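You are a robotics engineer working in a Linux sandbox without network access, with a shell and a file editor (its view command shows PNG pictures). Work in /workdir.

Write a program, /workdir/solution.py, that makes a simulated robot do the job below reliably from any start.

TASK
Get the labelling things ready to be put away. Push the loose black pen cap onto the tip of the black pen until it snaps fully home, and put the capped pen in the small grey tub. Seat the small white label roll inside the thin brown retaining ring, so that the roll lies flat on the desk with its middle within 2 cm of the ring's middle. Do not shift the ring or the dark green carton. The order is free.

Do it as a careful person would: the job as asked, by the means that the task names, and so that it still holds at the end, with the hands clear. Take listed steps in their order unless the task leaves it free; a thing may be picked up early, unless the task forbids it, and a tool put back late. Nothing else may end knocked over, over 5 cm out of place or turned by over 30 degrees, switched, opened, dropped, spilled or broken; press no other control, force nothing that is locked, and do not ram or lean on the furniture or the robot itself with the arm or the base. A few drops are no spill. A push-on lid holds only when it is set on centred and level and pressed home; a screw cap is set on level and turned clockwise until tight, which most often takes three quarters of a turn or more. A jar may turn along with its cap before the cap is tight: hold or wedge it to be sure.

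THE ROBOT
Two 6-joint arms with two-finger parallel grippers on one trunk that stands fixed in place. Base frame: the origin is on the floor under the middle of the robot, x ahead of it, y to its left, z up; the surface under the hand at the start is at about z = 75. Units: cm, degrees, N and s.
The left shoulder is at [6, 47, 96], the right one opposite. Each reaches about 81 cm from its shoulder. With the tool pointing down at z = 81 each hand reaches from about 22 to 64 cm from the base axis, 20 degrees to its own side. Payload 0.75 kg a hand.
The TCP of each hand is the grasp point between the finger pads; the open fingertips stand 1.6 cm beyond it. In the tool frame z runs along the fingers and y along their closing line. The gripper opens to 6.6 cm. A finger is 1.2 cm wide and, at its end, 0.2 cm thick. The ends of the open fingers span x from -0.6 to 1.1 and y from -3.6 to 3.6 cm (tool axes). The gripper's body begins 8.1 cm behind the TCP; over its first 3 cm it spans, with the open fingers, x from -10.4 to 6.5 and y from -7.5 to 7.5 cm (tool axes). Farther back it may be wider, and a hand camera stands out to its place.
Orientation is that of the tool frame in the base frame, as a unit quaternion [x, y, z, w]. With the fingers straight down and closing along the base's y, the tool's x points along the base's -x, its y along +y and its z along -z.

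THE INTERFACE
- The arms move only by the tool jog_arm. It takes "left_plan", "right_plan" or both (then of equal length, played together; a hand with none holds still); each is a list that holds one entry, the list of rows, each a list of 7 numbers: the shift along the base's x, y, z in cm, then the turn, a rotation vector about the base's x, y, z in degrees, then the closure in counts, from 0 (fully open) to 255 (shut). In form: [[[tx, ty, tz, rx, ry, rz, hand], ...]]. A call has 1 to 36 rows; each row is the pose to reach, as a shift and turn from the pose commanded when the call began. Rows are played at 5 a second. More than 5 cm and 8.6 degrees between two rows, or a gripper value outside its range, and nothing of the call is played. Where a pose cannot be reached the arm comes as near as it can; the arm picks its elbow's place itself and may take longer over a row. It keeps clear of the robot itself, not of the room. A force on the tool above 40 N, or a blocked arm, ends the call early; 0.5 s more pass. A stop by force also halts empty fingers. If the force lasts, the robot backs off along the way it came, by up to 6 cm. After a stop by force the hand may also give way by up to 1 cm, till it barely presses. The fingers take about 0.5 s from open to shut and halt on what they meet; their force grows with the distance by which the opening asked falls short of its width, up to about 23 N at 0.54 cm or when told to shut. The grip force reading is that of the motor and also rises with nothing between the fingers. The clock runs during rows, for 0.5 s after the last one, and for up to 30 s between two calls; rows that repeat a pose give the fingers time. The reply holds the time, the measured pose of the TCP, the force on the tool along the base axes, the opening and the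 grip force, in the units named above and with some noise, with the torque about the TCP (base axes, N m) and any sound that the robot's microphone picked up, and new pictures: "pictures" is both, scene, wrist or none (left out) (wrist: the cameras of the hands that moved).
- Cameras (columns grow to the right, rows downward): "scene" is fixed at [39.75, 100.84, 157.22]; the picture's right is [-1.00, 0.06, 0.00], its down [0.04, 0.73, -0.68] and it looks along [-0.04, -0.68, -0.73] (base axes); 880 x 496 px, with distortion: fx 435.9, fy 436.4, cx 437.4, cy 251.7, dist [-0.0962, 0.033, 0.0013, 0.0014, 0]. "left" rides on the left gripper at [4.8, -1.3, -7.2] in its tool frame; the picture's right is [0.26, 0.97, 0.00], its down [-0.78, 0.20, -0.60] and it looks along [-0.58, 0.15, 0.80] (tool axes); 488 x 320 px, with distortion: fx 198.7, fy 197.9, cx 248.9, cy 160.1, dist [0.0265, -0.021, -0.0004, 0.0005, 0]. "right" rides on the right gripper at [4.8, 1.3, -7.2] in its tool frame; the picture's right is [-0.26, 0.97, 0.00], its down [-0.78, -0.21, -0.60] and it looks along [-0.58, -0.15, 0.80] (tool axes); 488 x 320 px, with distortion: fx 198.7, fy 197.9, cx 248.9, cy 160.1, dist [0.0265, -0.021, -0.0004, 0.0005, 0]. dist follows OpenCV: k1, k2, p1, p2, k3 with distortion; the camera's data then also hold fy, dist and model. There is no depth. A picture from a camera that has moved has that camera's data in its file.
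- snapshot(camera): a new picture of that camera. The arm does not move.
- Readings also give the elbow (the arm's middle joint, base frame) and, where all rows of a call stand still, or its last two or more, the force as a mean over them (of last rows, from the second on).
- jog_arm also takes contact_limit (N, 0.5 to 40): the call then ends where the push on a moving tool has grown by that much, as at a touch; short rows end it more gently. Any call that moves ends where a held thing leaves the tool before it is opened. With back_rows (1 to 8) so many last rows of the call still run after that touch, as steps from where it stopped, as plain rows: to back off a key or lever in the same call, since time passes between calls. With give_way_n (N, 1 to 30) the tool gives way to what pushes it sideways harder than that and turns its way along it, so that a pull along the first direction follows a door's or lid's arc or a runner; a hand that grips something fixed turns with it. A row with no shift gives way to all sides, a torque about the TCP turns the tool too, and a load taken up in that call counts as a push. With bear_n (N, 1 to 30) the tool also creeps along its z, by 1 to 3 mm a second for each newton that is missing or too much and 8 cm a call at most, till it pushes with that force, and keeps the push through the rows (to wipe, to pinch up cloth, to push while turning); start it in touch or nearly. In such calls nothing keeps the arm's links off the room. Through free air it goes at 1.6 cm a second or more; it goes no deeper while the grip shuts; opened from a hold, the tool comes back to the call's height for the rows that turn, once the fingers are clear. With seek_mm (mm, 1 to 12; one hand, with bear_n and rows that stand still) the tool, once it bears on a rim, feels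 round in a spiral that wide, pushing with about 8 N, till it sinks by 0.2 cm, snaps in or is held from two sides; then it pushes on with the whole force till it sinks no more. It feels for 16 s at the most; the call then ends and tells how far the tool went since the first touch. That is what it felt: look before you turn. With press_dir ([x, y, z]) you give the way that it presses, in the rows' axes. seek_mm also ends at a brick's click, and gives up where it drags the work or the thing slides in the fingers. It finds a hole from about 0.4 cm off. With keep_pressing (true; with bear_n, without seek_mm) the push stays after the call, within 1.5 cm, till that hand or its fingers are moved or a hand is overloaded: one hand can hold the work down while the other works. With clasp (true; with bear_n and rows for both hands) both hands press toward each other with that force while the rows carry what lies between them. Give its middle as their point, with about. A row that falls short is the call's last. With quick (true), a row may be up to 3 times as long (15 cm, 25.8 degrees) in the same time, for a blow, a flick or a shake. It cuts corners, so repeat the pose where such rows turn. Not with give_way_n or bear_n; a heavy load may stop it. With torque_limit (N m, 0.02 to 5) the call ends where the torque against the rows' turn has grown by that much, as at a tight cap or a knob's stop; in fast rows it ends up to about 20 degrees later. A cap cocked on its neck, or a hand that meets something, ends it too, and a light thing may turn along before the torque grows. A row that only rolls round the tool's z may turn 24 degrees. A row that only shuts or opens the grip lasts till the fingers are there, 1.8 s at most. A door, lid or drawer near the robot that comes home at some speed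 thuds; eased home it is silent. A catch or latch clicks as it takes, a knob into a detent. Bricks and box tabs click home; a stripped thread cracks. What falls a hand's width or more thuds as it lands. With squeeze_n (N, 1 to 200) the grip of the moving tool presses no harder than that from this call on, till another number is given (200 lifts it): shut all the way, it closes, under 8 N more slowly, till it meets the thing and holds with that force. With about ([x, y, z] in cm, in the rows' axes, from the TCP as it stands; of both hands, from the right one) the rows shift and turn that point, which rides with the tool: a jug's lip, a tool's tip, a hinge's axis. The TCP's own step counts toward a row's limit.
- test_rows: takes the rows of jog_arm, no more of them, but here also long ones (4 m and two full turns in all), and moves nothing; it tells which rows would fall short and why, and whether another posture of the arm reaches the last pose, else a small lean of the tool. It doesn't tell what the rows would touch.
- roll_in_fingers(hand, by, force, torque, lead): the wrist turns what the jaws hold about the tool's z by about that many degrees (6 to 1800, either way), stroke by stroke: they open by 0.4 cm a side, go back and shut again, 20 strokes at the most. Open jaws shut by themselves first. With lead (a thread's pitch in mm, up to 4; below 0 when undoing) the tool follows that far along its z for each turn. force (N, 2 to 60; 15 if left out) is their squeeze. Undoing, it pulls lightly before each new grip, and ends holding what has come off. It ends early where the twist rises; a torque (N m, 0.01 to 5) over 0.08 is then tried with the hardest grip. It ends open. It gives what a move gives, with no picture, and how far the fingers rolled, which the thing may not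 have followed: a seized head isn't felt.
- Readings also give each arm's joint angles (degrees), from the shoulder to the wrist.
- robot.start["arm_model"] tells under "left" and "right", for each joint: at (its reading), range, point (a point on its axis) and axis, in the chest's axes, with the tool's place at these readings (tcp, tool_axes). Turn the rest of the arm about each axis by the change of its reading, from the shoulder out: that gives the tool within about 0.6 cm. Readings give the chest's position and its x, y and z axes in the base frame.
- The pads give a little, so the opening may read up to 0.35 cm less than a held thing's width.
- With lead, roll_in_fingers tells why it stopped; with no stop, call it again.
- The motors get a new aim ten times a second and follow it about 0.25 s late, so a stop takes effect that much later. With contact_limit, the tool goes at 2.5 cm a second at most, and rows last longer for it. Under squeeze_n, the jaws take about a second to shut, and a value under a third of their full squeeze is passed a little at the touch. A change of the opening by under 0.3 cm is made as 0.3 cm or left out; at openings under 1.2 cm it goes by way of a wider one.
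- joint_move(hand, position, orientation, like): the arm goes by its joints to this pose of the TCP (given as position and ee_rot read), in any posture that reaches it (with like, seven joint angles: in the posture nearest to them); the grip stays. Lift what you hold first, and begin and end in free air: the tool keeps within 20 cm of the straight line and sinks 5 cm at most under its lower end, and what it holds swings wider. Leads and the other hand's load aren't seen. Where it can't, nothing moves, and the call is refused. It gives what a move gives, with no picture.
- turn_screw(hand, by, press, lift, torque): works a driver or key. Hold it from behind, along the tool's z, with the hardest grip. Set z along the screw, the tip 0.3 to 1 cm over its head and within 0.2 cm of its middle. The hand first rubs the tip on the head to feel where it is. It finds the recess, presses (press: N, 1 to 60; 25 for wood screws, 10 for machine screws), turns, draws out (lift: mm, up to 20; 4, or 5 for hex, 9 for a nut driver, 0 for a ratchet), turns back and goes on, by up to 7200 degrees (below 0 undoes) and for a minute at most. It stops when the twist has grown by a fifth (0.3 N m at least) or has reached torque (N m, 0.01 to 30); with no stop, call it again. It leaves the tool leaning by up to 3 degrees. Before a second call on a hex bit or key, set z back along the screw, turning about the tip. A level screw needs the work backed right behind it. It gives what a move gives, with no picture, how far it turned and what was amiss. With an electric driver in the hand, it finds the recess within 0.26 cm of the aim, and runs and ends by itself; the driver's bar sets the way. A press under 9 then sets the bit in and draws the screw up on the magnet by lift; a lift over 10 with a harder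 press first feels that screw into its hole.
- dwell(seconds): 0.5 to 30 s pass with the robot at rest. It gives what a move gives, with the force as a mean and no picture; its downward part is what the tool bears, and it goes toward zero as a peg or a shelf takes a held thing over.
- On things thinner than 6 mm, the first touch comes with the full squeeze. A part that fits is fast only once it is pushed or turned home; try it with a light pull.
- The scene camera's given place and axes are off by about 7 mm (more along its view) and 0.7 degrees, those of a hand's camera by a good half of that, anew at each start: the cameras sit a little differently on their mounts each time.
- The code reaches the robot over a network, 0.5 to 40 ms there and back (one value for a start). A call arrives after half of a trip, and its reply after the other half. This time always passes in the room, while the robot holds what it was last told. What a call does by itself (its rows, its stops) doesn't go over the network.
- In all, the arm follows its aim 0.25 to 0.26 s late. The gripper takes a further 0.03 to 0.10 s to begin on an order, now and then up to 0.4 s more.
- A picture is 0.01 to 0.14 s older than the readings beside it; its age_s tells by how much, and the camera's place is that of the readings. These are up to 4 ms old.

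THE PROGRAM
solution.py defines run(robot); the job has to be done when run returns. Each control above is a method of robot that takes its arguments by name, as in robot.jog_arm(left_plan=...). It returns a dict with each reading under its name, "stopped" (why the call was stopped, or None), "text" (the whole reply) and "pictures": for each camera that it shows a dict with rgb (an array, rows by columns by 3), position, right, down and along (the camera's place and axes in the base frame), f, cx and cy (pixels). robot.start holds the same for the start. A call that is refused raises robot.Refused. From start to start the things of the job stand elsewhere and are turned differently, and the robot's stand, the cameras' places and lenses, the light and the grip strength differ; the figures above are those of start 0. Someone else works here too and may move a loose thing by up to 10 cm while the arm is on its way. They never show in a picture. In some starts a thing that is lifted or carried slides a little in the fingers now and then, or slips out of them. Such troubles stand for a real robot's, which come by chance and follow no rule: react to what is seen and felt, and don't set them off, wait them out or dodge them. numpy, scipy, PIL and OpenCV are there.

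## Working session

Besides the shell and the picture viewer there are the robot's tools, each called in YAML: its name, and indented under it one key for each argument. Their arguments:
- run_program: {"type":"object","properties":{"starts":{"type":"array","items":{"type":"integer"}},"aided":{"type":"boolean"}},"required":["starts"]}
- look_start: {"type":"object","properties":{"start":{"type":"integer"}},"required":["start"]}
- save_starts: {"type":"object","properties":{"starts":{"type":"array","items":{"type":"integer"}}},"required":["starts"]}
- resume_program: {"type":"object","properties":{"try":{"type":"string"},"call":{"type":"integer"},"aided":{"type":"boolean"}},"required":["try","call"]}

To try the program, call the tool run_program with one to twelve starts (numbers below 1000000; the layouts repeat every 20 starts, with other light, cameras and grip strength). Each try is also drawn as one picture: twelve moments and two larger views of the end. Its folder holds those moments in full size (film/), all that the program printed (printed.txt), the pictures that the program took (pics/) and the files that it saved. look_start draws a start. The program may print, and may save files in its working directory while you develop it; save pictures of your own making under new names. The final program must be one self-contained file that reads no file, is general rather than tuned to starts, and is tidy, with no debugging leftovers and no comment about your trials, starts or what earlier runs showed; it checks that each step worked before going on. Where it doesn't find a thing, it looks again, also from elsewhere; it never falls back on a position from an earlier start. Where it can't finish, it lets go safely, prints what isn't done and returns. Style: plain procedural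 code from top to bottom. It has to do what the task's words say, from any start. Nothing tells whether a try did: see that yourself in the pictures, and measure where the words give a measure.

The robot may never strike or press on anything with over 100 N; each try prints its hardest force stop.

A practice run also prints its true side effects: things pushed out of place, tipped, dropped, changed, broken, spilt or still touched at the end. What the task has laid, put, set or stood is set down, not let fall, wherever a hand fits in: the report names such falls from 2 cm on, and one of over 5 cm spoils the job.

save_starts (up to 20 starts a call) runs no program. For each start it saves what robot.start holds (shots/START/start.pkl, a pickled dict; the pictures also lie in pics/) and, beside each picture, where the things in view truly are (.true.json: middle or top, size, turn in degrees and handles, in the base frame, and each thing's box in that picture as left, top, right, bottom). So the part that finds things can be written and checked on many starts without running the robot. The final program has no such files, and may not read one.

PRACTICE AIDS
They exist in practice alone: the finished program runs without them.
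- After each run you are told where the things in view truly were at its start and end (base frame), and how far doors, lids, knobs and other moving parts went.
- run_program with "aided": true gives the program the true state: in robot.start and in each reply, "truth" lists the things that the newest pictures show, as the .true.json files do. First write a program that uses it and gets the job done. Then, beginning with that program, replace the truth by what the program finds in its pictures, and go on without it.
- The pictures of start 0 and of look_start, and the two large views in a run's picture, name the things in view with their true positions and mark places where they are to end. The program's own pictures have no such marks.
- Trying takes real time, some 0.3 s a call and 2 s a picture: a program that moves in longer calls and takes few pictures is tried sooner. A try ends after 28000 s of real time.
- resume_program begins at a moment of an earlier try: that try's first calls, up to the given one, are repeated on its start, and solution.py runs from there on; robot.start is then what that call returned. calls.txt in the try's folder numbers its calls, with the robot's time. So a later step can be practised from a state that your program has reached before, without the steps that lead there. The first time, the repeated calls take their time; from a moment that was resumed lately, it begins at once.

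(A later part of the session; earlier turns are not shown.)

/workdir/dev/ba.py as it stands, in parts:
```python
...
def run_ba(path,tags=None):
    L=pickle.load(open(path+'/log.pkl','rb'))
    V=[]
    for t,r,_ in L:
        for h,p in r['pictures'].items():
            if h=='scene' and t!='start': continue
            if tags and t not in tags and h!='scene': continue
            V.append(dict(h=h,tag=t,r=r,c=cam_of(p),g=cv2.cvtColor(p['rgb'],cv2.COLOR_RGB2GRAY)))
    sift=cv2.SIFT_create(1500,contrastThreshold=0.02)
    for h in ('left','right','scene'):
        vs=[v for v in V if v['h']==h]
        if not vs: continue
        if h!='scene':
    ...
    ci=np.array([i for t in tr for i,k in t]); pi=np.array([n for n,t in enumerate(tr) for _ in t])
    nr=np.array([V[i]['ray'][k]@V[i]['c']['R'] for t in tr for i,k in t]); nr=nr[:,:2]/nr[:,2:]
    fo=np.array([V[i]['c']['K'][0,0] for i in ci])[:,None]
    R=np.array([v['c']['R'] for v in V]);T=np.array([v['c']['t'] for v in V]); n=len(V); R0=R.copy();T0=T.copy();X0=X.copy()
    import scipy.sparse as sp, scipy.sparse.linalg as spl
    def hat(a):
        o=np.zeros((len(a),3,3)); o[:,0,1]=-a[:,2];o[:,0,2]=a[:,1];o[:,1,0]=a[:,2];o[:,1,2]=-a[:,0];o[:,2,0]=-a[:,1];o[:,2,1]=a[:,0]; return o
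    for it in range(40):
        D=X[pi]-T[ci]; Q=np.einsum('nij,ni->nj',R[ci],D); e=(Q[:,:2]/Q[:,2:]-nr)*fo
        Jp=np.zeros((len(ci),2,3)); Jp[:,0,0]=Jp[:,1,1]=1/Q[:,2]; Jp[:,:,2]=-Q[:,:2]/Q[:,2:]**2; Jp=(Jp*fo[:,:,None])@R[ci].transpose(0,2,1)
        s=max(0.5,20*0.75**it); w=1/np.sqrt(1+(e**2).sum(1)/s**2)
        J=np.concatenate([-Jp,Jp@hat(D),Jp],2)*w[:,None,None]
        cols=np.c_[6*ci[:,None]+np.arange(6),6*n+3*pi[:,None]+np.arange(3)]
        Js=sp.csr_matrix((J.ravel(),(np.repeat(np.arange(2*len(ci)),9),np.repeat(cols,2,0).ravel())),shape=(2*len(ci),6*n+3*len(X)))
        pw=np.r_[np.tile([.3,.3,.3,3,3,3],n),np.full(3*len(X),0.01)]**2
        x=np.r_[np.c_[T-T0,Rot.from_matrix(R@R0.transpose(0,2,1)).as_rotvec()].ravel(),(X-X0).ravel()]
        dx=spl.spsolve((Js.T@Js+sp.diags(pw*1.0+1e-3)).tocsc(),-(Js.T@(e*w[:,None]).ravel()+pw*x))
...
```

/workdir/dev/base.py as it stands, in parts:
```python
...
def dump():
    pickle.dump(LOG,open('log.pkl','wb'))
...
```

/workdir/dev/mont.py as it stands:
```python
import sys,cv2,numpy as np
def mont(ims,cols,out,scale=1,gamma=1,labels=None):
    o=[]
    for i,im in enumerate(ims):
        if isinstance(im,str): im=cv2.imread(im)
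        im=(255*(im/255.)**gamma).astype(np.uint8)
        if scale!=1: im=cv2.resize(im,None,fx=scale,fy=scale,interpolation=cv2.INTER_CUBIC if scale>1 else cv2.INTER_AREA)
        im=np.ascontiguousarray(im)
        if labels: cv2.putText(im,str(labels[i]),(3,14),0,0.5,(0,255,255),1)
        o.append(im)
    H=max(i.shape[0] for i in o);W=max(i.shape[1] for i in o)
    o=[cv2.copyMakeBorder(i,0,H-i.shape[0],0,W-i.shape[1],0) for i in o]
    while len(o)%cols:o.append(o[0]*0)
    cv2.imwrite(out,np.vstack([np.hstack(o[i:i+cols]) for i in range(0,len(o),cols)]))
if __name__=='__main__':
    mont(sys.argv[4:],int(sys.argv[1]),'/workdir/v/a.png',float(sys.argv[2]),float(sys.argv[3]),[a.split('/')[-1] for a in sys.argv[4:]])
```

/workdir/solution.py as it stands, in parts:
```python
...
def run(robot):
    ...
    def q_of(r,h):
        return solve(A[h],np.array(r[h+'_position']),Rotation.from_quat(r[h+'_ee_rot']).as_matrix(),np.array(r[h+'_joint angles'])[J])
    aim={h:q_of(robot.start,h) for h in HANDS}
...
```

```bash
cd /workdir; mkdir -p src; cat > src/a_motion.py <<'EOF'
"""Cap the pen, lay it in the tub, and seat the label roll in its ring.

Units are cm and degrees. Poses are true poses in the base frame: the joint
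offsets and the hand cameras' mounts are calibrated from pictures first.
"""
import itertools

import cv2
import numpy as np
from scipy.ndimage import map_coordinates
from scipy.optimize import least_squares
from scipy.spatial.transform import Rotation

HANDS = ("left", "right")
SIDE = {"left": 1, "right": -1}
UP = np.array([0.0, 0.0, 1.0])
JOINTS = [0, 1, 3, 4, 5, 6]
OPEN, SHUT = 0, 255
FULL_GAP = 6.6
WRIST_LENGTH = 20.0
REACH = 57.5

# A joint rests SAG * load from its aim, give or take its friction band.
SAG = np.array([0.0, 1.5, 0.95, 4.6, 2.0, 0.0])
BAND = np.array([0.13, 0.5, 0.36, 0.15, 0.22, 0.15])
BAND_BY_LOAD = np.array([0.0, 0.68, 0.0, 0.0, 0.0, 0.0])

ARMS = {}


class Trouble(Exception):
    """A step that could not be done."""


# ---------------------------------------------------------------- kinematics

def turn(vector):
    return cv2.Rodrigues(np.radians(np.asarray(vector, float)))[0]


def turn_of(matrix):
    return Rotation.from_matrix(matrix).as_rotvec(degrees=True)


def unit(vector):
    vector = np.asarray(vector, float)
    return vector / np.maximum(np.linalg.norm(vector, axis=-1, keepdims=True), 1e-12)


def flat(heading):
    return np.array([np.cos(np.radians(heading)), np.sin(np.radians(heading)), 0.0])


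def heading_of(vector):
    return np.degrees(np.arctan2(vector[1], vector[0]))


def lean(heading, tilt=0.0, roll=0.0, over=False):
    """Tool axes: the fingers lean by tilt towards the heading and roll about it.

    The hand camera rides under the fingers, or above them with over.
    """
    down = np.diag([1.0, -1.0, -1.0] if over else [-1.0, 1.0, -1.0])
    return turn([0, 0, heading]) @ turn([roll, 0, 0]) @ turn([0, -tilt, 0]) @ down


def chain(hand, joints):
    """The tool's place and axes, and each joint's axis and a point on it."""
    arm = ARMS[hand]
    rot, shift, axes, points = np.eye(3), np.zeros(3), [], []
    for axis, point, angle in zip(arm["axes"], arm["points"], joints - arm["at"]):
        axes.append(rot @ axis)
        points.append(rot @ point + shift)
        step = turn(axis * angle)
        shift = shift + rot @ (point - step @ point)
        rot = rot @ step
    return rot @ arm["tcp"] + shift, rot @ arm["tool"], np.array(axes), np.array(points)


def solve(hand, place, axes, joints):
    """The joint angles for a pose, found from a guess nearby."""
    joints = np.array(joints, float)
    for _ in range(60):
        now, now_axes, hinges, points = chain(hand, joints)
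        error = np.r_[place - now, np.radians(turn_of(axes @ now_axes.T)) * WRIST_LENGTH]
        if np.abs(error).max() < 1e-3:
            break
        jac = np.c_[np.cross(hinges, now - points), hinges * WRIST_LENGTH].T
        step = np.degrees(np.linalg.solve(jac.T @ jac + 0.05 * np.eye(6), jac.T @ error))
        joints += step * min(1.0, 10.0 / max(np.abs(step).max(), 1e-9))
    return joints


def stretch(hand, place, axes):
    """The distance from shoulder to wrist at a pose."""
    return np.linalg.norm(place - WRIST_LENGTH * axes[:, 2] - ARMS[hand]["points"][1])


def posture(hand, place, axes):
    """Joint angles for a pose with elbow and wrist bent their usual way, or None."""
    if stretch(hand, place, axes) > REACH:
        return None
    arm = ARMS[hand]
    joints = np.array([0.0, 25.0, 75.0, 0.0, 0.0, 0.0])
    wrist = place - WRIST_LENGTH * axes[:, 2]
    joints[0] = -SIDE[hand] * heading_of(wrist - arm["points"][1])
    straight = chain(hand, joints)
    for _ in range(8):
        _, _, hinges, points = straight
        jac = np.cross(hinges[:3], points[4] - points[:3]).T
        joints[:3] += np.clip(np.degrees(np.linalg.lstsq(jac, wrist - points[4], rcond=None)[0]), -20, 20)
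        straight = chain(hand, joints)
    _, tool, hinges, _ = straight
    swing = np.cross(tool[:, 2], axes[:, 2])
    joints[3] = np.degrees(np.arctan2(np.cross(hinges[4], swing) @ hinges[3], hinges[4] @ swing))
    joints[4] = np.degrees(np.arccos(np.clip(tool[:, 2] @ axes[:, 2], -1, 1)))
    _, tool, hinges, _ = chain(hand, joints)
    joints[5] = turn_of(axes @ tool.T) @ hinges[5]
    joints = solve(hand, place, axes, joints)
    low, high = (arm["range"] + arm["offset"][:, None]).T
    if np.any(joints < low + 4) or np.any(joints > high - 4) or joints[4] < 15:
        return None
    return joints


def pose(hand):
    """Where the tool truly is."""
    return chain(hand, ARMS[hand]["read"] + ARMS[hand]["offset"])[:2]


def load(hand, joints):
    """The weight that each joint bears, in a measure of its own."""
    tcp, _, axes, points = chain(hand, joints)
    masses = (points[[1, 2, 4]] + [points[2], points[4], tcp]) / 2
    return np.array([np.cross(masses[first:] - point, -UP).sum(0) @ axis
                     for first, axis, point in zip([0, 0, 1, 2, 2, 2], axes, points)]) / 100


# -------------------------------------------------------------------- motion

def set_up(robot):
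    chest = np.array(robot.start["chest position"], float)
    for hand in HANDS:
        model = robot.start["arm_model"][hand]
        left, _, right = np.linalg.svd(np.array(model["tool_axes"]).T)
        ARMS[hand] = dict(
            at=np.array(model["at"])[JOINTS], range=np.array(model["range"])[JOINTS],
            axes=unit(np.array(model["axis"])[JOINTS]), points=np.array(model["point"])[JOINTS] + chest,
            tcp=model["tcp"] + chest, tool=left @ right, offset=np.zeros(6), mount=np.zeros(6), grip=OPEN)
    take_readings(robot.start)
    for hand in HANDS:
        forget_aim(hand)


def take_readings(reply):
    for hand in HANDS:
        axes = Rotation.from_quat(reply[hand + "_ee_rot"]).as_matrix()
        guess = np.array(reply[hand + "_joint angles"])[JOINTS]
        ARMS[hand]["read"] = solve(hand, np.array(reply[hand + "_position"]), axes, guess)
        ARMS[hand]["gap"] = reply[hand + "_finger_gap"]
    return reply


def forget_aim(hand):
    """Guess the commanded pose anew, as after a call that was cut short."""
    arm = ARMS[hand]
    arm["aim"] = arm["read"] - SAG * load(hand, arm["read"])
    arm["way"] = np.zeros(6)
    arm["bias"] = np.zeros(6)


def lag(hand, joints, way):
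    """How far the joints will rest from their aims when they come that way."""
    weight = load(hand, joints)
    return ARMS[hand]["bias"] + SAG * weight - way * (BAND + BAND_BY_LOAD * np.abs(weight))


def rows_for(hand, aims, grip):
    place, axes = chain(hand, ARMS[hand]["aim"])[:2]
    poses = [chain(hand, aim)[:2] for aim in aims]
    return [[[*map(float, p - place), *map(float, turn_of(a @ axes.T)), int(grip)] for p, a in poses]]


def row_size(hand, first, second):
    """A step between two aims, as a share of the largest that a row may make."""
    (p, a), (q, b) = chain(hand, first)[:2], chain(hand, second)[:2]
    return max(np.linalg.norm(q - p) / 4.8, np.linalg.norm(turn_of(b @ a.T)) / 8.2)


def follow(robot, paths, **options):
    """Lead the joints along paths of readings, with aims that make up for friction."""
    aims = {hand: [ARMS[hand]["aim"]] for hand in paths}
    last = {hand: ARMS[hand]["read"] for hand in paths}
    for step in zip(*paths.values()):
        wanted = {}
        for hand, joints in zip(paths, step):
            arm = ARMS[hand]
            moves = np.abs(joints - last[hand]) > 0.03
            arm["way"] = np.where(moves, np.sign(joints - last[hand]), arm["way"])
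            last[hand] = np.where(moves, joints, last[hand])
            wanted[hand] = joints - lag(hand, joints, arm["way"])
        parts = int(np.ceil(max(row_size(hand, aims[hand][-1], wanted[hand]) for hand in paths) + 1e-6))
        for hand in paths:
            aims[hand] += list(np.linspace(aims[hand][-1], wanted[hand], parts + 1)[1:])
    count = len(next(iter(aims.values())))
    for first in range(1, count, 36):
        plans = {hand + "_plan": rows_for(hand, aims[hand][first:first + 36], ARMS[hand]["grip"])
                 for hand in paths}
        reply = take_readings(robot.jog_arm(**plans, **options))
        if reply["stopped"]:
            for hand in paths:
                forget_aim(hand)
            return reply
        for hand in paths:
            ARMS[hand]["aim"] = aims[hand][first:first + 36][-1]
    for hand, path in paths.items():
        ARMS[hand]["bias"] += np.clip(ARMS[hand]["read"] - path[-1], -0.6, 0.6) * 0.8
    return reply


def eased(count):
    share = np.arange(1, count + 1) / count
    return 0.25 * share + 0.75 * (1 - np.cos(np.pi * share)) / 2


def swing(robot, goals):
    """Go through free air by the joints to poses, given by hand."""
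    ends = {}
    for hand, (place, axes) in goals.items():
        joints = posture(hand, np.asarray(place, float), axes)
        if joints is None:
            raise Trouble(f"the {hand} hand cannot reach {np.round(place)}")
        ends[hand] = joints - ARMS[hand]["offset"]
    count = 2 + int(max(np.abs((ends[h] - ARMS[h]["read"]) / [2.5, 2.5, 4, 6, 5, 6]).max() for h in ends))
    return follow(robot, {hand: [ARMS[hand]["read"] + (end - ARMS[hand]["read"]) * share
                                 for share in eased(count)] for hand, end in ends.items()})


def glide(robot, goals, speed=8.0, **options):
    """Go in straight lines to poses, given by hand."""
    moves = {}
    for hand, (place, axes) in goals.items():
        start, start_axes = pose(hand)
        moves[hand] = start, start_axes, place - start, turn_of(axes @ start_axes.T)
    count = 1 + int(max(max(np.linalg.norm(shift) * 5 / speed, np.linalg.norm(twist) * 1.8 / speed)
                        for _, _, shift, twist in moves.values()))
    paths = {}
    for hand, (start, start_axes, shift, twist) in moves.items():
        joints, paths[hand] = ARMS[hand]["read"] + ARMS[hand]["offset"], []
        for share in eased(count):
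            joints = solve(hand, start + shift * share, turn(twist * share) @ start_axes, joints)
            paths[hand].append(joints - ARMS[hand]["offset"])
    return follow(robot, paths, **options)


def settle(robot, goals, within=0.08, speed=8.0):
    """Glide to poses and correct till the tools are there. Tells whether they are."""
    for _ in range(8):
        if glide(robot, goals, speed)["stopped"]:
            return False
        goals = {hand: goal for hand, goal in goals.items()
                 if np.linalg.norm(pose(hand)[0] - goal[0]) > within
                 or np.linalg.norm(turn_of(pose(hand)[1] @ goal[1].T)) > 10 * within}
        if not goals:
            return True
    return all(np.linalg.norm(pose(hand)[0] - goal[0]) < 3 * within for hand, goal in goals.items())


def counts_for(gap):
    return int(round(SHUT * (1 - gap / FULL_GAP)))


def set_grip(robot, hand, counts, **options):
    ARMS[hand]["grip"] = counts
    rows = [[[0.0] * 6 + [counts]] * 3]
    return take_readings(robot.jog_arm(**{hand + "_plan": rows}, **options))

EOF
cat > src/b_camera.py <<'EOF'

# ------------------------------------------------------------------- cameras

# A finger's outline in the tool frame; y counts from half the gap outwards.
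FINGER_EDGES = np.array([[[0.85, 0.11, 1.6], [1.49, 1.48, -1.6]],
                         [[-0.12, -0.04, 1.6], [0.85, -0.04, 1.6]],
                         [[-1.87, 0.43, -3.4], [-0.12, -0.04, 1.6]]])
FINGER_HULL = np.array([[0.85, -0.04, 1.6], [0.85, 0.11, 1.6], [-0.12, -0.04, 1.6], [-3.0, 0.7, -6.5],
                        [1.5, 1.5, -1.6], [2.2, 0.3, -2.5], [2.4, 2.4, -3.0], [2.4, 2.6, -6.5], [2.4, 0.7, -6.5]])


def view_of(reply, hand):
    picture = reply["pictures"][hand]
    take_readings(reply)
    left, _, right = np.linalg.svd(np.array([picture[key] for key in ("right", "down", "along")]).T)
    place, axes = chain(hand, ARMS[hand]["read"])[:2]
    lens = np.array([[picture["f"], 0, picture["cx"]], [0, picture["fy"], picture["cy"]], [0, 0, 1]])
    view = dict(hand=hand, read=ARMS[hand]["read"], gap=ARMS[hand]["gap"], rgb=picture["rgb"],
                lens=lens, dist=np.array(picture["dist"], float),
                seat=axes.T @ (picture["position"] - place), seat_axes=axes.T @ left @ right)
    view["tone"] = np.log(cv2.GaussianBlur(picture["rgb"].astype(np.float32), (0, 0), 0.8) + 12)
    return place_camera(view)


def look(robot, hand):
    return view_of(robot.snapshot(camera=hand), hand)


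def place_camera(view):
    """Put a view's camera where the calibration has it."""
    arm = ARMS[view["hand"]]
    view["tcp"], view["tool"], view["hinges"], view["points"] = chain(view["hand"], view["read"] + arm["offset"])
    view["eye"] = view["tcp"] + view["tool"] @ (view["seat"] + arm["mount"][:3])
    view["axes"] = view["tool"] @ turn(arm["mount"][3:]) @ view["seat_axes"]
    view["free"] = free_area(view)
    return view


def project(view, points):
    """Pixels of points; those behind the camera fall far outside the picture."""
    local = (np.asarray(points, float) - view["eye"]) @ view["axes"]
    x, y = (np.clip(local[..., i] / np.maximum(local[..., 2], 1e-3), -50, 50) for i in (0, 1))
    k1, k2, p1, p2, k3 = view["dist"]
    square = np.minimum(x * x + y * y, 2.6)
    gain = 1 + square * (k1 + square * (k2 + square * k3))
    x, y = (x * gain + 2 * p1 * x * y + p2 * (square + 2 * x * x),
            y * gain + 2 * p2 * x * y + p1 * (square + 2 * y * y))
    lens = view["lens"]
    return np.stack([x * lens[0, 0] + lens[0, 2], y * lens[1, 1] + lens[1, 2]], -1)


def rays(view, pixels):
    ideal = cv2.undistortPoints(np.asarray(pixels, float).reshape(-1, 1, 2), view["lens"], view["dist"])
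    return unit(np.c_[ideal.reshape(-1, 2), np.ones(len(ideal))] @ view["axes"].T)


def finger_points(tcp, tool, gap, shape, side):
    return tcp + ((shape + [0, gap / 2, 0]) * [1, side, 1]) @ tool.T


def blot(view, mask, points, margin):
    """Clear a mask within the hull of some points."""
    pixels = project(view, points[(points - view["eye"]) @ view["axes"][:, 2] > 0.2])
    if len(pixels) > 2:
        hull = cv2.convexHull(np.round(pixels).astype(np.int32))
        cv2.fillConvexPoly(mask, hull, 0)
        cv2.polylines(mask, [hull], True, 0, 2 * margin + 1)


def free_area(view):
    """The part of the picture that the hand's own fingers leave free."""
    mask = np.zeros(view["rgb"].shape[:2], np.uint8)
    mask[2:-2, 2:-2] = 1
    for side in (-1, 1):
        blot(view, mask, finger_points(view["tcp"], view["tool"], view["gap"], FINGER_HULL, side), 4)
    return mask


def sample(image, pixels):
    if image.ndim == 3:
        return np.stack([sample(image[..., i], pixels) for i in range(image.shape[2])], -1)
    return map_coordinates(image, [pixels[..., 1], pixels[..., 0]], order=1, mode="nearest")


def peak(scores, offsets):
    """For each row of scores the offset of the best, between samples, and that score."""
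    rows, best = np.arange(len(scores)), np.clip(scores.argmax(1), 1, scores.shape[1] - 2)
    before, top, after = scores[rows, best - 1], scores[rows, best], scores[rows, best + 1]
    between = np.clip(0.5 * (before - after) / np.minimum(before - 2 * top + after, -1e-9), -1, 1)
    return offsets[best] + between * (offsets[1] - offsets[0]), top


def soften(errors, scale):
    """Residuals whose squares make a Cauchy loss."""
    return np.sign(errors) * scale * np.sqrt(np.log1p((errors / scale) ** 2))


# --------------------------------------------------------------- calibration

def mount_from_fingers(views):
    """A camera's mount error, and the weight of that finding, from the open fingers' outline."""
    bright = np.percentile([view["tone"].mean(2) for view in views], 85, axis=0)
    bright = np.exp(bright)
    view = dict(views[0])
    shares = np.linspace(0.1, 0.9, 12)[:, None]
    edge = np.vstack([a + (b - a) * shares for a, b in FINGER_EDGES])
    ahead = edge + 0.02 * np.repeat(FINGER_EDGES[:, 1] - FINGER_EDGES[:, 0], len(shares), 0)
    middle = np.c_[np.full(len(edge), 0.4), np.zeros(len(edge)), np.minimum(edge[:, 2], 1.0)]
    edge, ahead, middle = (np.vstack([finger_points(0, np.eye(3), view["gap"], shape, side) for side in (-1, 1)])
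                           for shape in (edge, ahead, middle))

    def seen(mount, points):
        view["eye"], view["axes"] = view["seat"] + mount[:3], turn(mount[3:]) @ view["seat_axes"]
        return project(view, points)

    mount = np.zeros(6)
    for span in (24, 16, 8, 4, 2):
        pixels = seen(mount, edge)
        normals = unit(seen(mount, ahead) - pixels)[:, ::-1] * [1, -1]
        normals *= np.sign(((pixels - seen(mount, middle)) * normals).sum(1))[:, None]
        offsets = np.arange(-span - 1, span + 1.1, 0.5)
        profile = sample(bright, pixels[:, None] + normals[:, None] * offsets[:, None])
        offset, _ = peak(profile[:, 2:] - profile[:, :-2], offsets[1:-1])
        found = pixels + normals * offset[:, None]
        fit = least_squares(lambda m: np.r_[soften(((seen(m, edge) - found) * normals).sum(1), span / 4) * 0.7,
                                            m / 0.3], mount)
        mount = fit.x
    return mount, fit.jac.T @ fit.jac


def spots_of(view):
    if "spots" not in view:
        grey = np.sqrt(cv2.GaussianBlur(view["rgb"].astype(np.float32).mean(2), (0, 0), 0.5))
        grey = np.clip(grey * 235 / np.percentile(grey, 98), 0, 255).astype(np.uint8)
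        sift = cv2.SIFT_create(1200, contrastThreshold=0.015, enable_precise_upscale=True)
        keys, marks = sift.detectAndCompute(grey, cv2.erode(view["free"], np.ones((15, 15), np.uint8)))
        if marks is None:
            return np.zeros((0, 3)), np.zeros((0, 128), np.float32)
        local = rays(view, [key.pt for key in keys]) @ view["axes"]
        view["spots"] = local / local[:, 2:], np.sqrt(marks / marks.sum(1, keepdims=True))
    return view["spots"]


def on_desk(view, local):
    """Where lines of sight, given in the camera's axes, come down among the things on the desk."""
    sight = unit(local @ view["axes"].T)
    return view["eye"] + sight * ((77.0 - view["eye"][2]) / np.minimum(sight[:, 2:], -0.15))


def tracks_in(views):
    """Spots that several views show, each as a list of (view, spot)."""
    parent = {}

    def root(item):
        while parent.setdefault(item, item) != item:
            item = parent[item]
        return item

    for i, j in itertools.combinations(range(len(views)), 2):
        (here, marks), (there, others) = spots_of(views[i]), spots_of(views[j])
        if min(len(here), len(there)) < 10:
            continue
        pairs = np.array([(best.queryIdx, best.trainIdx) for best, second in
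                          cv2.BFMatcher().knnMatch(marks, others, k=2) if best.distance < 0.78 * second.distance])
        if len(pairs) < 10:
            continue
        apart = on_desk(views[i], here[pairs[:, 0]]) - on_desk(views[j], there[pairs[:, 1]])
        pairs = pairs[np.linalg.norm(apart, axis=1) < 16]
        if len(pairs) < 10:
            continue
        _, agree = cv2.findEssentialMat(here[pairs[:, 0], :2], there[pairs[:, 1], :2], np.eye(3),
                                        cv2.RANSAC, 0.999, 0.005)
        if agree is not None and agree.sum() >= 9:
            for a, b in pairs[agree.ravel() > 0]:
                parent[root((i, a))] = root((j, b))
    tracks = {}
    for item in list(parent):
        tracks.setdefault(root(item), []).append(item)
    return [track for track in tracks.values() if len({view for view, _ in track}) == len(track)]


def calibrate(views):
    """Bundle adjustment for both arms' joint offsets and camera mounts.

    Tells how many spots each view has that agree with the result.
    """
    tracks = tracks_in(views)
    if len(tracks) < 20:
        return np.zeros(len(views))
    spots = np.array([np.median([on_desk(views[i], spots_of(views[i])[0][[k]])[0] for i, k in track], axis=0)
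                      for track in tracks])
    guess = spots.copy()
    seen_in = np.array([i for track in tracks for i, _ in track])
    seen_spot = np.repeat(np.arange(len(tracks)), [len(track) for track in tracks])
    seen_at = np.array([spots_of(views[i])[0][k, :2] for track in tracks for i, k in track])
    column = np.array([12 * HANDS.index(view["hand"]) for view in views])[seen_in]
    focal = views[0]["lens"][0, 0]
    prior, centre = np.zeros((24, 24)), np.zeros(24)
    for first, hand in zip((0, 12), HANDS):
        prior[first:first + 6, first:first + 6] = np.diag(np.array([1.5, 1.0, 1.5, 3.0, 3.0, 3.0]) ** -2)
        centre[first + 6:first + 12], prior[first + 6:first + 12, first + 6:first + 12] = ARMS[hand]["fingers"]
    for step in range(36):
        eye, axes, tool, hinges, points = (np.array([view[key] for view in views])[seen_in]
                                           for key in ("eye", "axes", "tool", "hinges", "points"))
        sight = spots[seen_spot] - eye
        local = np.einsum("nij,ni->nj", axes, sight)
        depth = np.maximum(local[:, 2:], 3.0)
        errors = (local[:, :2] / depth - seen_at) * focal
        scale = max(0.5, 20 * 0.8 ** step)
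        weight = 1.5 / np.sqrt(1 + (errors ** 2).sum(1) / scale ** 2) / (2 * scale) ** 0.5
        by_spot = (axes[:, :, :2] - axes[:, :, 2:] * (local[:, :2] / depth)[:, None]) * (focal / depth[:, None])
        by_spot = by_spot.transpose(0, 2, 1) * weight[:, None, None]
        tool_axes = tool.transpose(0, 2, 1)
        motions = np.concatenate([np.radians(np.cross(hinges, spots[seen_spot][:, None] - points)), tool_axes,
                                  np.radians(np.cross(tool_axes, sight[:, None]))], 1)
        by_arm = np.zeros((len(errors), 2, 24))
        for first in (0, 12):
            by_arm[column == first, :, first:first + 12] = -(by_spot @ motions.transpose(0, 2, 1))[column == first]
        weighted = errors * weight[:, None]
        own = np.tile(np.eye(3) * 0.002, (len(spots), 1, 1))
        shared, pull = np.zeros((len(spots), 3, 24)), 0.002 * (spots - guess)
        np.add.at(own, seen_spot, by_spot.transpose(0, 2, 1) @ by_spot)
        np.add.at(shared, seen_spot, by_spot.transpose(0, 2, 1) @ by_arm)
        np.add.at(pull, seen_spot, np.einsum("nki,nk->ni", by_spot, weighted))
        own = np.linalg.inv(own)
        state = np.concatenate([np.r_[ARMS[hand]["offset"], ARMS[hand]["mount"]] for hand in HANDS])
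        rows, reduced = by_arm.reshape(-1, 24), (own @ shared).reshape(-1, 24)
        change = -np.linalg.solve(rows.T @ rows + prior - shared.reshape(-1, 24).T @ reduced,
                                  rows.T @ weighted.ravel() + prior @ (state - centre) - reduced.T @ pull.ravel())
        spots -= np.einsum("nij,nj->ni", own, pull + shared @ change)
        for hand, values in zip(HANDS, (state + change).reshape(2, 12)):
            ARMS[hand]["offset"], ARMS[hand]["mount"] = values[:6], values[6:]
        for view in views:
            place_camera(view)
    return np.bincount(seen_in[np.linalg.norm(errors, axis=1) < 0.8], minlength=len(views))

EOF
cat > dev/harness.py <<'EOF'

# ---- dev harness
import pickle as _pk, time as _tm, traceback as _tb
_LOG=[]
_NOTES=open('notes.txt','w')
def note(*a):
    print(len(_LOG)-1,*[np.round(x,2).tolist() if isinstance(x,(np.ndarray,float,np.floating)) else x for x in a],file=_NOTES,flush=True)
class _Rec:
    def __init__(s,r): s.r=r; s.start=r.start; s.Refused=r.Refused; _LOG.append(('start',{},r.start,None))
    def __getattr__(s,n):
        def f(**kw):
            o=getattr(s.r,n)(**kw)
            import sys
            fr=sys._getframe(1); st=[]
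            while fr and fr.f_code.co_name!='run': st.append(fr.f_code.co_name); fr=fr.f_back
            _LOG.append((n,kw,o,dict(stack=st[::-1],cal={h:(ARMS[h]['offset'].copy(),ARMS[h]['mount'].copy()) for h in HANDS})))
            extra=[l for l in o['text'].split('\n') if not l.startswith(('time','left','right','chest'))]
            if o['stopped'] or extra: note('REPLY',n,'/'.join(st[::-1]),o['stopped'],extra)
            return o
        return f
_run=run
def run(robot):
    try: _run(_Rec(robot))
    except Exception: note(_tb.format_exc()); raise
    finally: _pk.dump(_LOG,open('log.pkl','wb')); note('cpu',_tm.process_time())
EOF
cat > dev/t1.py <<'EOF'
SURVEY={'right':[((36,-28,108),lean(0)),((46,-33,102),lean(45,5,-10)),((32,-20,101),lean(5,25,-25)),((42,-13,103),lean(-35,8,10)),((47,-16,98),lean(90,50,0,True)),((46,-24,98),lean(90,55,-55,True))],
 'left':[((36,28,108),lean(0)),((45,30,103),lean(-45,5,10)),((44,14,102),lean(-90,40,0,True)),((32,20,101),lean(-5,25,25)),((42,15,103),lean(35,8,-10)),((50,13,101),lean(0,40,-15,True))]}
def run(robot):
    set_up(robot)
    views=[]
    for i in range(6):
        swing(robot,{h:SURVEY[h][i] for h in HANDS})
        views+=[look(robot,h) for h in HANDS]
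    for h in HANDS:
        ARMS[h]['fingers']=mount_from_fingers([v for v in views if v['hand']==h]); note(h,ARMS[h]['fingers'][0])
    note(calibrate(views))
    for h in HANDS: note(h,ARMS[h]['offset'],ARMS[h]['mount'])
    T={x['name']:np.array(x['centre']) for x in robot.snapshot(camera='scene')['truth'] if 'centre' in x}
    pen,cap=T['gel pen'],T['pen cap']
    def go(h,p,R,sw=False):
        if sw: swing(robot,{h:(p,R)})
        n=len(_LOG); ok=settle(robot,{h:(p,R)}); note('go',h,ok,len(_LOG)-n,pose(h)[0]-p,turn_of(pose(h)[1]@R.T)); look(robot,h)
    go('right',np.array([42,-30,100.]),lean(90,55,0,True),True)
    go('left',pen+[-1,0,8],lean(0,40,-15,True))
    go('left',pen+[-3,0,4],lean(0,40,-15,True))
    go('left',pen+[0,0,3],lean(0,40,-15,True))
    go('left',pen+[0,5,9],lean(-20,30,-15,True))
    go('left',pen+[0,3,8],lean(-90,40,0),True)
    go('left',pen+[2,-1,3],lean(-90,40,0))
    go('left',pen+[-3,-1,3],lean(-90,40,0))
    go('left',cap+[0,1,4],lean(-90,50,0))
    go('left',np.array([40,30,100.]),lean(-60,20,0))
    go('right',cap+[0,-4,6],lean(90,55,0,True))
    go('right',cap+[0,-2,2.5],lean(90,55,0,True))
    go('right',cap+[0,0,6],lean(90,55,-50,True))
    go('right',cap+[1,0,3],lean(90,40,-50,True))
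    go('right',np.array([42,-30,100.]),lean(90,55,0,True))
    for g in (4.5,3,1.5,1.0,0):
        set_grip(robot,'right',counts_for(g)); note(g,ARMS['right']['gap']); look(robot,'right')
    set_grip(robot,'right',0)
    if 'small label roll' in T:
        swing(robot,{'right':(T['small label roll']+[-2,-3,14],lean(30,15))})
        go('right',T['small label roll']+[0,-3,6],lean(30,15))
EOF
cat src/a_motion.py src/b_camera.py dev/t1.py dev/harness.py > solution.py
cd dev; cat > ld.py <<'EOF'
import pickle,sys,glob,numpy as np,cv2
np.set_printoptions(precision=2,suppress=True,linewidth=200)
def note(*a): print(*[np.round(x,2).tolist() if isinstance(x,(np.ndarray,float,np.floating)) else x for x in a])
for _f in sorted(glob.glob('/workdir/src/*.py')): exec(compile(open(_f).read(),_f,'exec'))
from mont import mont
class R0: pass
def load_run(path,cal=True):
    L=pickle.load(open(path+'/log.pkl','rb')); r=R0(); r.start=L[0][2]; set_up(r)
    if cal:
        for h in HANDS: ARMS[h]['offset'],ARMS[h]['mount']=L[-1][3]['cal'][h]
    V=[]
    for i,(n,kw,o,ex) in enumerate(L):
        if n=='snapshot' and kw['camera'] in HANDS:
            v=view_of(o,kw['camera']); v['call']=i; v['stack']=ex['stack']; v['truth']=o.get('truth'); V.append(v)
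    return L,V
EOF
python3 - <<'EOF'
from ld import *
r=R0(); r.start=pickle.load(open('../shots/8/start.pkl','rb')); set_up(r)
exec(open('t1.py').read())
for h in HANDS:
    for p,R in SURVEY[h]: print(h,posture(h,np.array(p,float),R),stretch(h,np.array(p),R).round(1))
print(posture('left',np.array([42,-3,92.]),lean(-90,40,0,True)),posture('right',np.array([42,-12,92.]),lean(90,55,-90,True)))
EOF
```

```text
left [32.37 -0.7  87.06  0.03 93.68 32.33] 47.8
left [ 27.3    7.56  86.95  -8.15  77.79 -16.98] 47.8
left [ 27.97  15.28  86.4   39.54  63.23 104.31] 48.0
left [ 63.46   5.78  99.36 -34.3   83.55  59.44] 43.5
left [44.12 16.54 74.57 -6.07 77.65 80.49] 51.6
left [  43.96   16.43   87.67  -28.04   40.29 -114.8 ] 47.6
right [32.31 -0.73 87.1   0.03 93.67 32.27] 47.8
right [ 22.7    7.03  89.58  -7.56  75.08 -21.36] 47.0
right [ 63.44   5.71  99.45 -34.3   83.52  59.43] 43.5
right [45.88 19.5  70.14 -6.39 79.31 82.11] 52.8
right [20.92 20.45 91.47 55.43 60.42 85.11] 46.3
right [ 12.19   6.76 126.4  105.34  46.71 -12.05] 32.5
[ 45.92  37.74  69.29  36.88  48.24 116.85] [ 37.17  27.93 129.54 160.76  68.61 -82.79]
```

```bash
cd /workdir; ls; ls src dev runs; cat src/a_motion.py
```

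```text
dev
pics
runs
shots
solution.py
src
start0
v
dev:
an1.py
an2.py
ba.py
base.py
chk.py
fing.py
geo.py
harness.py
kin.py
ld.py
mont.py
t1.py

runs:
002_start8
003_start5
003_start8
004_start8
005_start11
005_start17

src:
a_motion.py
b_camera.py
"""Cap the pen, lay it in the tub, and seat the label roll in its ring.

Units are cm and degrees. Poses are true poses in the base frame: the joint
offsets and the hand cameras' mounts are calibrated from pictures first.
"""
import itertools

import cv2
import numpy as np
from scipy.ndimage import map_coordinates
from scipy.optimize import least_squares
from scipy.spatial.transform import Rotation

HANDS = ("left", "right")
SIDE = {"left": 1, "right": -1}
UP = np.array([0.0, 0.0, 1.0])
JOINTS = [0, 1, 3, 4, 5, 6]
OPEN, SHUT = 0, 255
FULL_GAP = 6.6
WRIST_LENGTH = 20.0
REACH = 57.5

# A joint rests SAG * load from its aim, give or take its friction band.
SAG = np.array([0.0, 1.5, 0.95, 4.6, 2.0, 0.0])
BAND = np.array([0.13, 0.5, 0.36, 0.15, 0.22, 0.15])
BAND_BY_LOAD = np.array([0.0, 0.68, 0.0, 0.0, 0.0, 0.0])

ARMS = {}


class Trouble(Exception):
    """A step that could not be done."""


# ---------------------------------------------------------------- kinematics

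def turn(vector):
    return cv2.Rodrigues(np.radians(np.asarray(vector, float)))[0]


def turn_of(matrix):
    return Rotation.from_matrix(matrix).as_rotvec(degrees=True)


def unit(vector):
    vector = np.asarray(vector, float)
    return vector / np.maximum(np.linalg.norm(vector, axis=-1, keepdims=True), 1e-12)


def flat(heading):
    return np.array([np.cos(np.radians(heading)), np.sin(np.radians(heading)), 0.0])


def heading_of(vector):
    return np.degrees(np.arctan2(vector[1], vector[0]))


def lean(heading, tilt=0.0, roll=0.0, over=False):
    """Tool axes: the fingers lean by tilt towards the heading and roll about it.

    The hand camera rides under the fingers, or above them with over.
    """
    down = np.diag([1.0, -1.0, -1.0] if over else [-1.0, 1.0, -1.0])
    return turn([0, 0, heading]) @ turn([roll, 0, 0]) @ turn([0, -tilt, 0]) @ down


def chain(hand, joints):
    """The tool's place and axes, and each joint's axis and a point on it."""
    arm = ARMS[hand]
    rot, shift, axes, points = np.eye(3), np.zeros(3), [], []
    for axis, point, angle in zip(arm["axes"], arm["points"], joints - arm["at"]):
        axes.append(rot @ axis)
        points.append(rot @ point + shift)
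        step = turn(axis * angle)
        shift = shift + rot @ (point - step @ point)
        rot = rot @ step
    return rot @ arm["tcp"] + shift, rot @ arm["tool"], np.array(axes), np.array(points)


def solve(hand, place, axes, joints):
    """The joint angles for a pose, found from a guess nearby."""
    joints = np.array(joints, float)
    for _ in range(60):
        now, now_axes, hinges, points = chain(hand, joints)
        error = np.r_[place - now, np.radians(turn_of(axes @ now_axes.T)) * WRIST_LENGTH]
        if np.abs(error).max() < 1e-3:
            break
        jac = np.c_[np.cross(hinges, now - points), hinges * WRIST_LENGTH].T
        step = np.degrees(np.linalg.solve(jac.T @ jac + 0.05 * np.eye(6), jac.T @ error))
        joints += step * min(1.0, 10.0 / max(np.abs(step).max(), 1e-9))
    return joints


def stretch(hand, place, axes):
    """The distance from shoulder to wrist at a pose."""
    return np.linalg.norm(place - WRIST_LENGTH * axes[:, 2] - ARMS[hand]["points"][1])


def posture(hand, place, axes):
    """Joint angles for a pose with elbow and wrist bent their usual way, or None."""
    if stretch(hand, place, axes) > REACH:
        return None
    arm = ARMS[hand]
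    joints = np.array([0.0, 25.0, 75.0, 0.0, 0.0, 0.0])
    wrist = place - WRIST_LENGTH * axes[:, 2]
    joints[0] = -SIDE[hand] * heading_of(wrist - arm["points"][1])
    straight = chain(hand, joints)
    for _ in range(8):
        _, _, hinges, points = straight
        jac = np.cross(hinges[:3], points[4] - points[:3]).T
        joints[:3] += np.clip(np.degrees(np.linalg.lstsq(jac, wrist - points[4], rcond=None)[0]), -20, 20)
        straight = chain(hand, joints)
    _, tool, hinges, _ = straight
    swing = np.cross(tool[:, 2], axes[:, 2])
    joints[3] = np.degrees(np.arctan2(np.cross(hinges[4], swing) @ hinges[3], hinges[4] @ swing))
    joints[4] = np.degrees(np.arccos(np.clip(tool[:, 2] @ axes[:, 2], -1, 1)))
    _, tool, hinges, _ = chain(hand, joints)
    joints[5] = turn_of(axes @ tool.T) @ hinges[5]
    joints = solve(hand, place, axes, joints)
    low, high = (arm["range"] + arm["offset"][:, None]).T
    if np.any(joints < low + 4) or np.any(joints > high - 4) or joints[4] < 15:
        return None
    return joints


def pose(hand):
    """Where the tool truly is."""
    return chain(hand, ARMS[hand]["read"] + ARMS[hand]["offset"])[:2]


def load(hand, joints):
    """The weight that each joint bears, in a measure of its own."""
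    tcp, _, axes, points = chain(hand, joints)
    masses = (points[[1, 2, 4]] + [points[2], points[4], tcp]) / 2
    return np.array([np.cross(masses[first:] - point, -UP).sum(0) @ axis
                     for first, axis, point in zip([0, 0, 1, 2, 2, 2], axes, points)]) / 100


# -------------------------------------------------------------------- motion

def set_up(robot):
    chest = np.array(robot.start["chest position"], float)
    for hand in HANDS:
        model = robot.start["arm_model"][hand]
        left, _, right = np.linalg.svd(np.array(model["tool_axes"]).T)
        ARMS[hand] = dict(
            at=np.array(model["at"])[JOINTS], range=np.array(model["range"])[JOINTS],
            axes=unit(np.array(model["axis"])[JOINTS]), points=np.array(model["point"])[JOINTS] + chest,
            tcp=model["tcp"] + chest, tool=left @ right, offset=np.zeros(6), mount=np.zeros(6), grip=OPEN)
    take_readings(robot.start)
    for hand in HANDS:
        forget_aim(hand)


def take_readings(reply):
    for hand in HANDS:
        axes = Rotation.from_quat(reply[hand + "_ee_rot"]).as_matrix()
        guess = np.array(reply[hand + "_joint angles"])[JOINTS]
        ARMS[hand]["read"] = solve(hand, np.array(reply[hand + "_position"]), axes, guess)
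        ARMS[hand]["gap"] = reply[hand + "_finger_gap"]
    return reply


def forget_aim(hand):
    """Guess the commanded pose anew, as after a call that was cut short."""
    arm = ARMS[hand]
    arm["aim"] = arm["read"] - SAG * load(hand, arm["read"])
    arm["way"] = np.zeros(6)
    arm["bias"] = np.zeros(6)


def lag(hand, joints, way):
    """How far the joints will rest from their aims when they come that way."""
    weight = load(hand, joints)
    return ARMS[hand]["bias"] + SAG * weight - way * (BAND + BAND_BY_LOAD * np.abs(weight))


def rows_for(hand, aims, grip):
    place, axes = chain(hand, ARMS[hand]["aim"])[:2]
    poses = [chain(hand, aim)[:2] for aim in aims]
    return [[[*map(float, p - place), *map(float, turn_of(a @ axes.T)), int(grip)] for p, a in poses]]


def row_size(hand, first, second):
    """A step between two aims, as a share of the largest that a row may make."""
    (p, a), (q, b) = chain(hand, first)[:2], chain(hand, second)[:2]
    return max(np.linalg.norm(q - p) / 4.8, np.linalg.norm(turn_of(b @ a.T)) / 8.2)


def follow(robot, paths, **options):
    """Lead the joints along paths of readings, with aims that make up for friction."""
    aims = {hand: [ARMS[hand]["aim"]] for hand in paths}
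    last = {hand: ARMS[hand]["read"] for hand in paths}
    for step in zip(*paths.values()):
        wanted = {}
        for hand, joints in zip(paths, step):
            arm = ARMS[hand]
            moves = np.abs(joints - last[hand]) > 0.03
            arm["way"] = np.where(moves, np.sign(joints - last[hand]), arm["way"])
            last[hand] = np.where(moves, joints, last[hand])
            wanted[hand] = joints - lag(hand, joints, arm["way"])
        parts = int(np.ceil(max(row_size(hand, aims[hand][-1], wanted[hand]) for hand in paths) + 1e-6))
        for hand in paths:
            aims[hand] += list(np.linspace(aims[hand][-1], wanted[hand], parts + 1)[1:])
    count = len(next(iter(aims.values())))
    for first in range(1, count, 36):
        plans = {hand + "_plan": rows_for(hand, aims[hand][first:first + 36], ARMS[hand]["grip"])
                 for hand in paths}
        reply = take_readings(robot.jog_arm(**plans, **options))
        if reply["stopped"]:
            for hand in paths:
                forget_aim(hand)
            return reply
        for hand in paths:
            ARMS[hand]["aim"] = aims[hand][first:first + 36][-1]
    for hand, path in paths.items():
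        ARMS[hand]["bias"] += np.clip(ARMS[hand]["read"] - path[-1], -0.6, 0.6) * 0.8
    return reply


def eased(count):
    share = np.arange(1, count + 1) / count
    return 0.25 * share + 0.75 * (1 - np.cos(np.pi * share)) / 2


def swing(robot, goals):
    """Go through free air by the joints to poses, given by hand."""
    ends = {}
    for hand, (place, axes) in goals.items():
        joints = posture(hand, np.asarray(place, float), axes)
        if joints is None:
            raise Trouble(f"the {hand} hand cannot reach {np.round(place)}")
        ends[hand] = joints - ARMS[hand]["offset"]
    count = 2 + int(max(np.abs((ends[h] - ARMS[h]["read"]) / [2.5, 2.5, 4, 6, 5, 6]).max() for h in ends))
    return follow(robot, {hand: [ARMS[hand]["read"] + (end - ARMS[hand]["read"]) * share
                                 for share in eased(count)] for hand, end in ends.items()})


def glide(robot, goals, speed=8.0, **options):
    """Go in straight lines to poses, given by hand."""
    moves = {}
    for hand, (place, axes) in goals.items():
        start, start_axes = pose(hand)
        moves[hand] = start, start_axes, place - start, turn_of(axes @ start_axes.T)
    count = 1 + int(max(max(np.linalg.norm(shift) * 5 / speed, np.linalg.norm(twist) * 1.8 / speed)
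                        for _, _, shift, twist in moves.values()))
    paths = {}
    for hand, (start, start_axes, shift, twist) in moves.items():
        joints, paths[hand] = ARMS[hand]["read"] + ARMS[hand]["offset"], []
        for share in eased(count):
            joints = solve(hand, start + shift * share, turn(twist * share) @ start_axes, joints)
            paths[hand].append(joints - ARMS[hand]["offset"])
    return follow(robot, paths, **options)


def settle(robot, goals, within=0.08, speed=8.0):
    """Glide to poses and correct till the tools are there. Tells whether they are."""
    for _ in range(8):
        if glide(robot, goals, speed)["stopped"]:
            return False
        goals = {hand: goal for hand, goal in goals.items()
                 if np.linalg.norm(pose(hand)[0] - goal[0]) > within
                 or np.linalg.norm(turn_of(pose(hand)[1] @ goal[1].T)) > 10 * within}
        if not goals:
            return True
    return all(np.linalg.norm(pose(hand)[0] - goal[0]) < 3 * within for hand, goal in goals.items())


def counts_for(gap):
    return int(round(SHUT * (1 - gap / FULL_GAP)))


def set_grip(robot, hand, counts, **options):
    ARMS[hand]["grip"] = counts
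    rows = [[[0.0] * 6 + [counts]] * 3]
    return take_readings(robot.jog_arm(**{hand + "_plan": rows}, **options))
```

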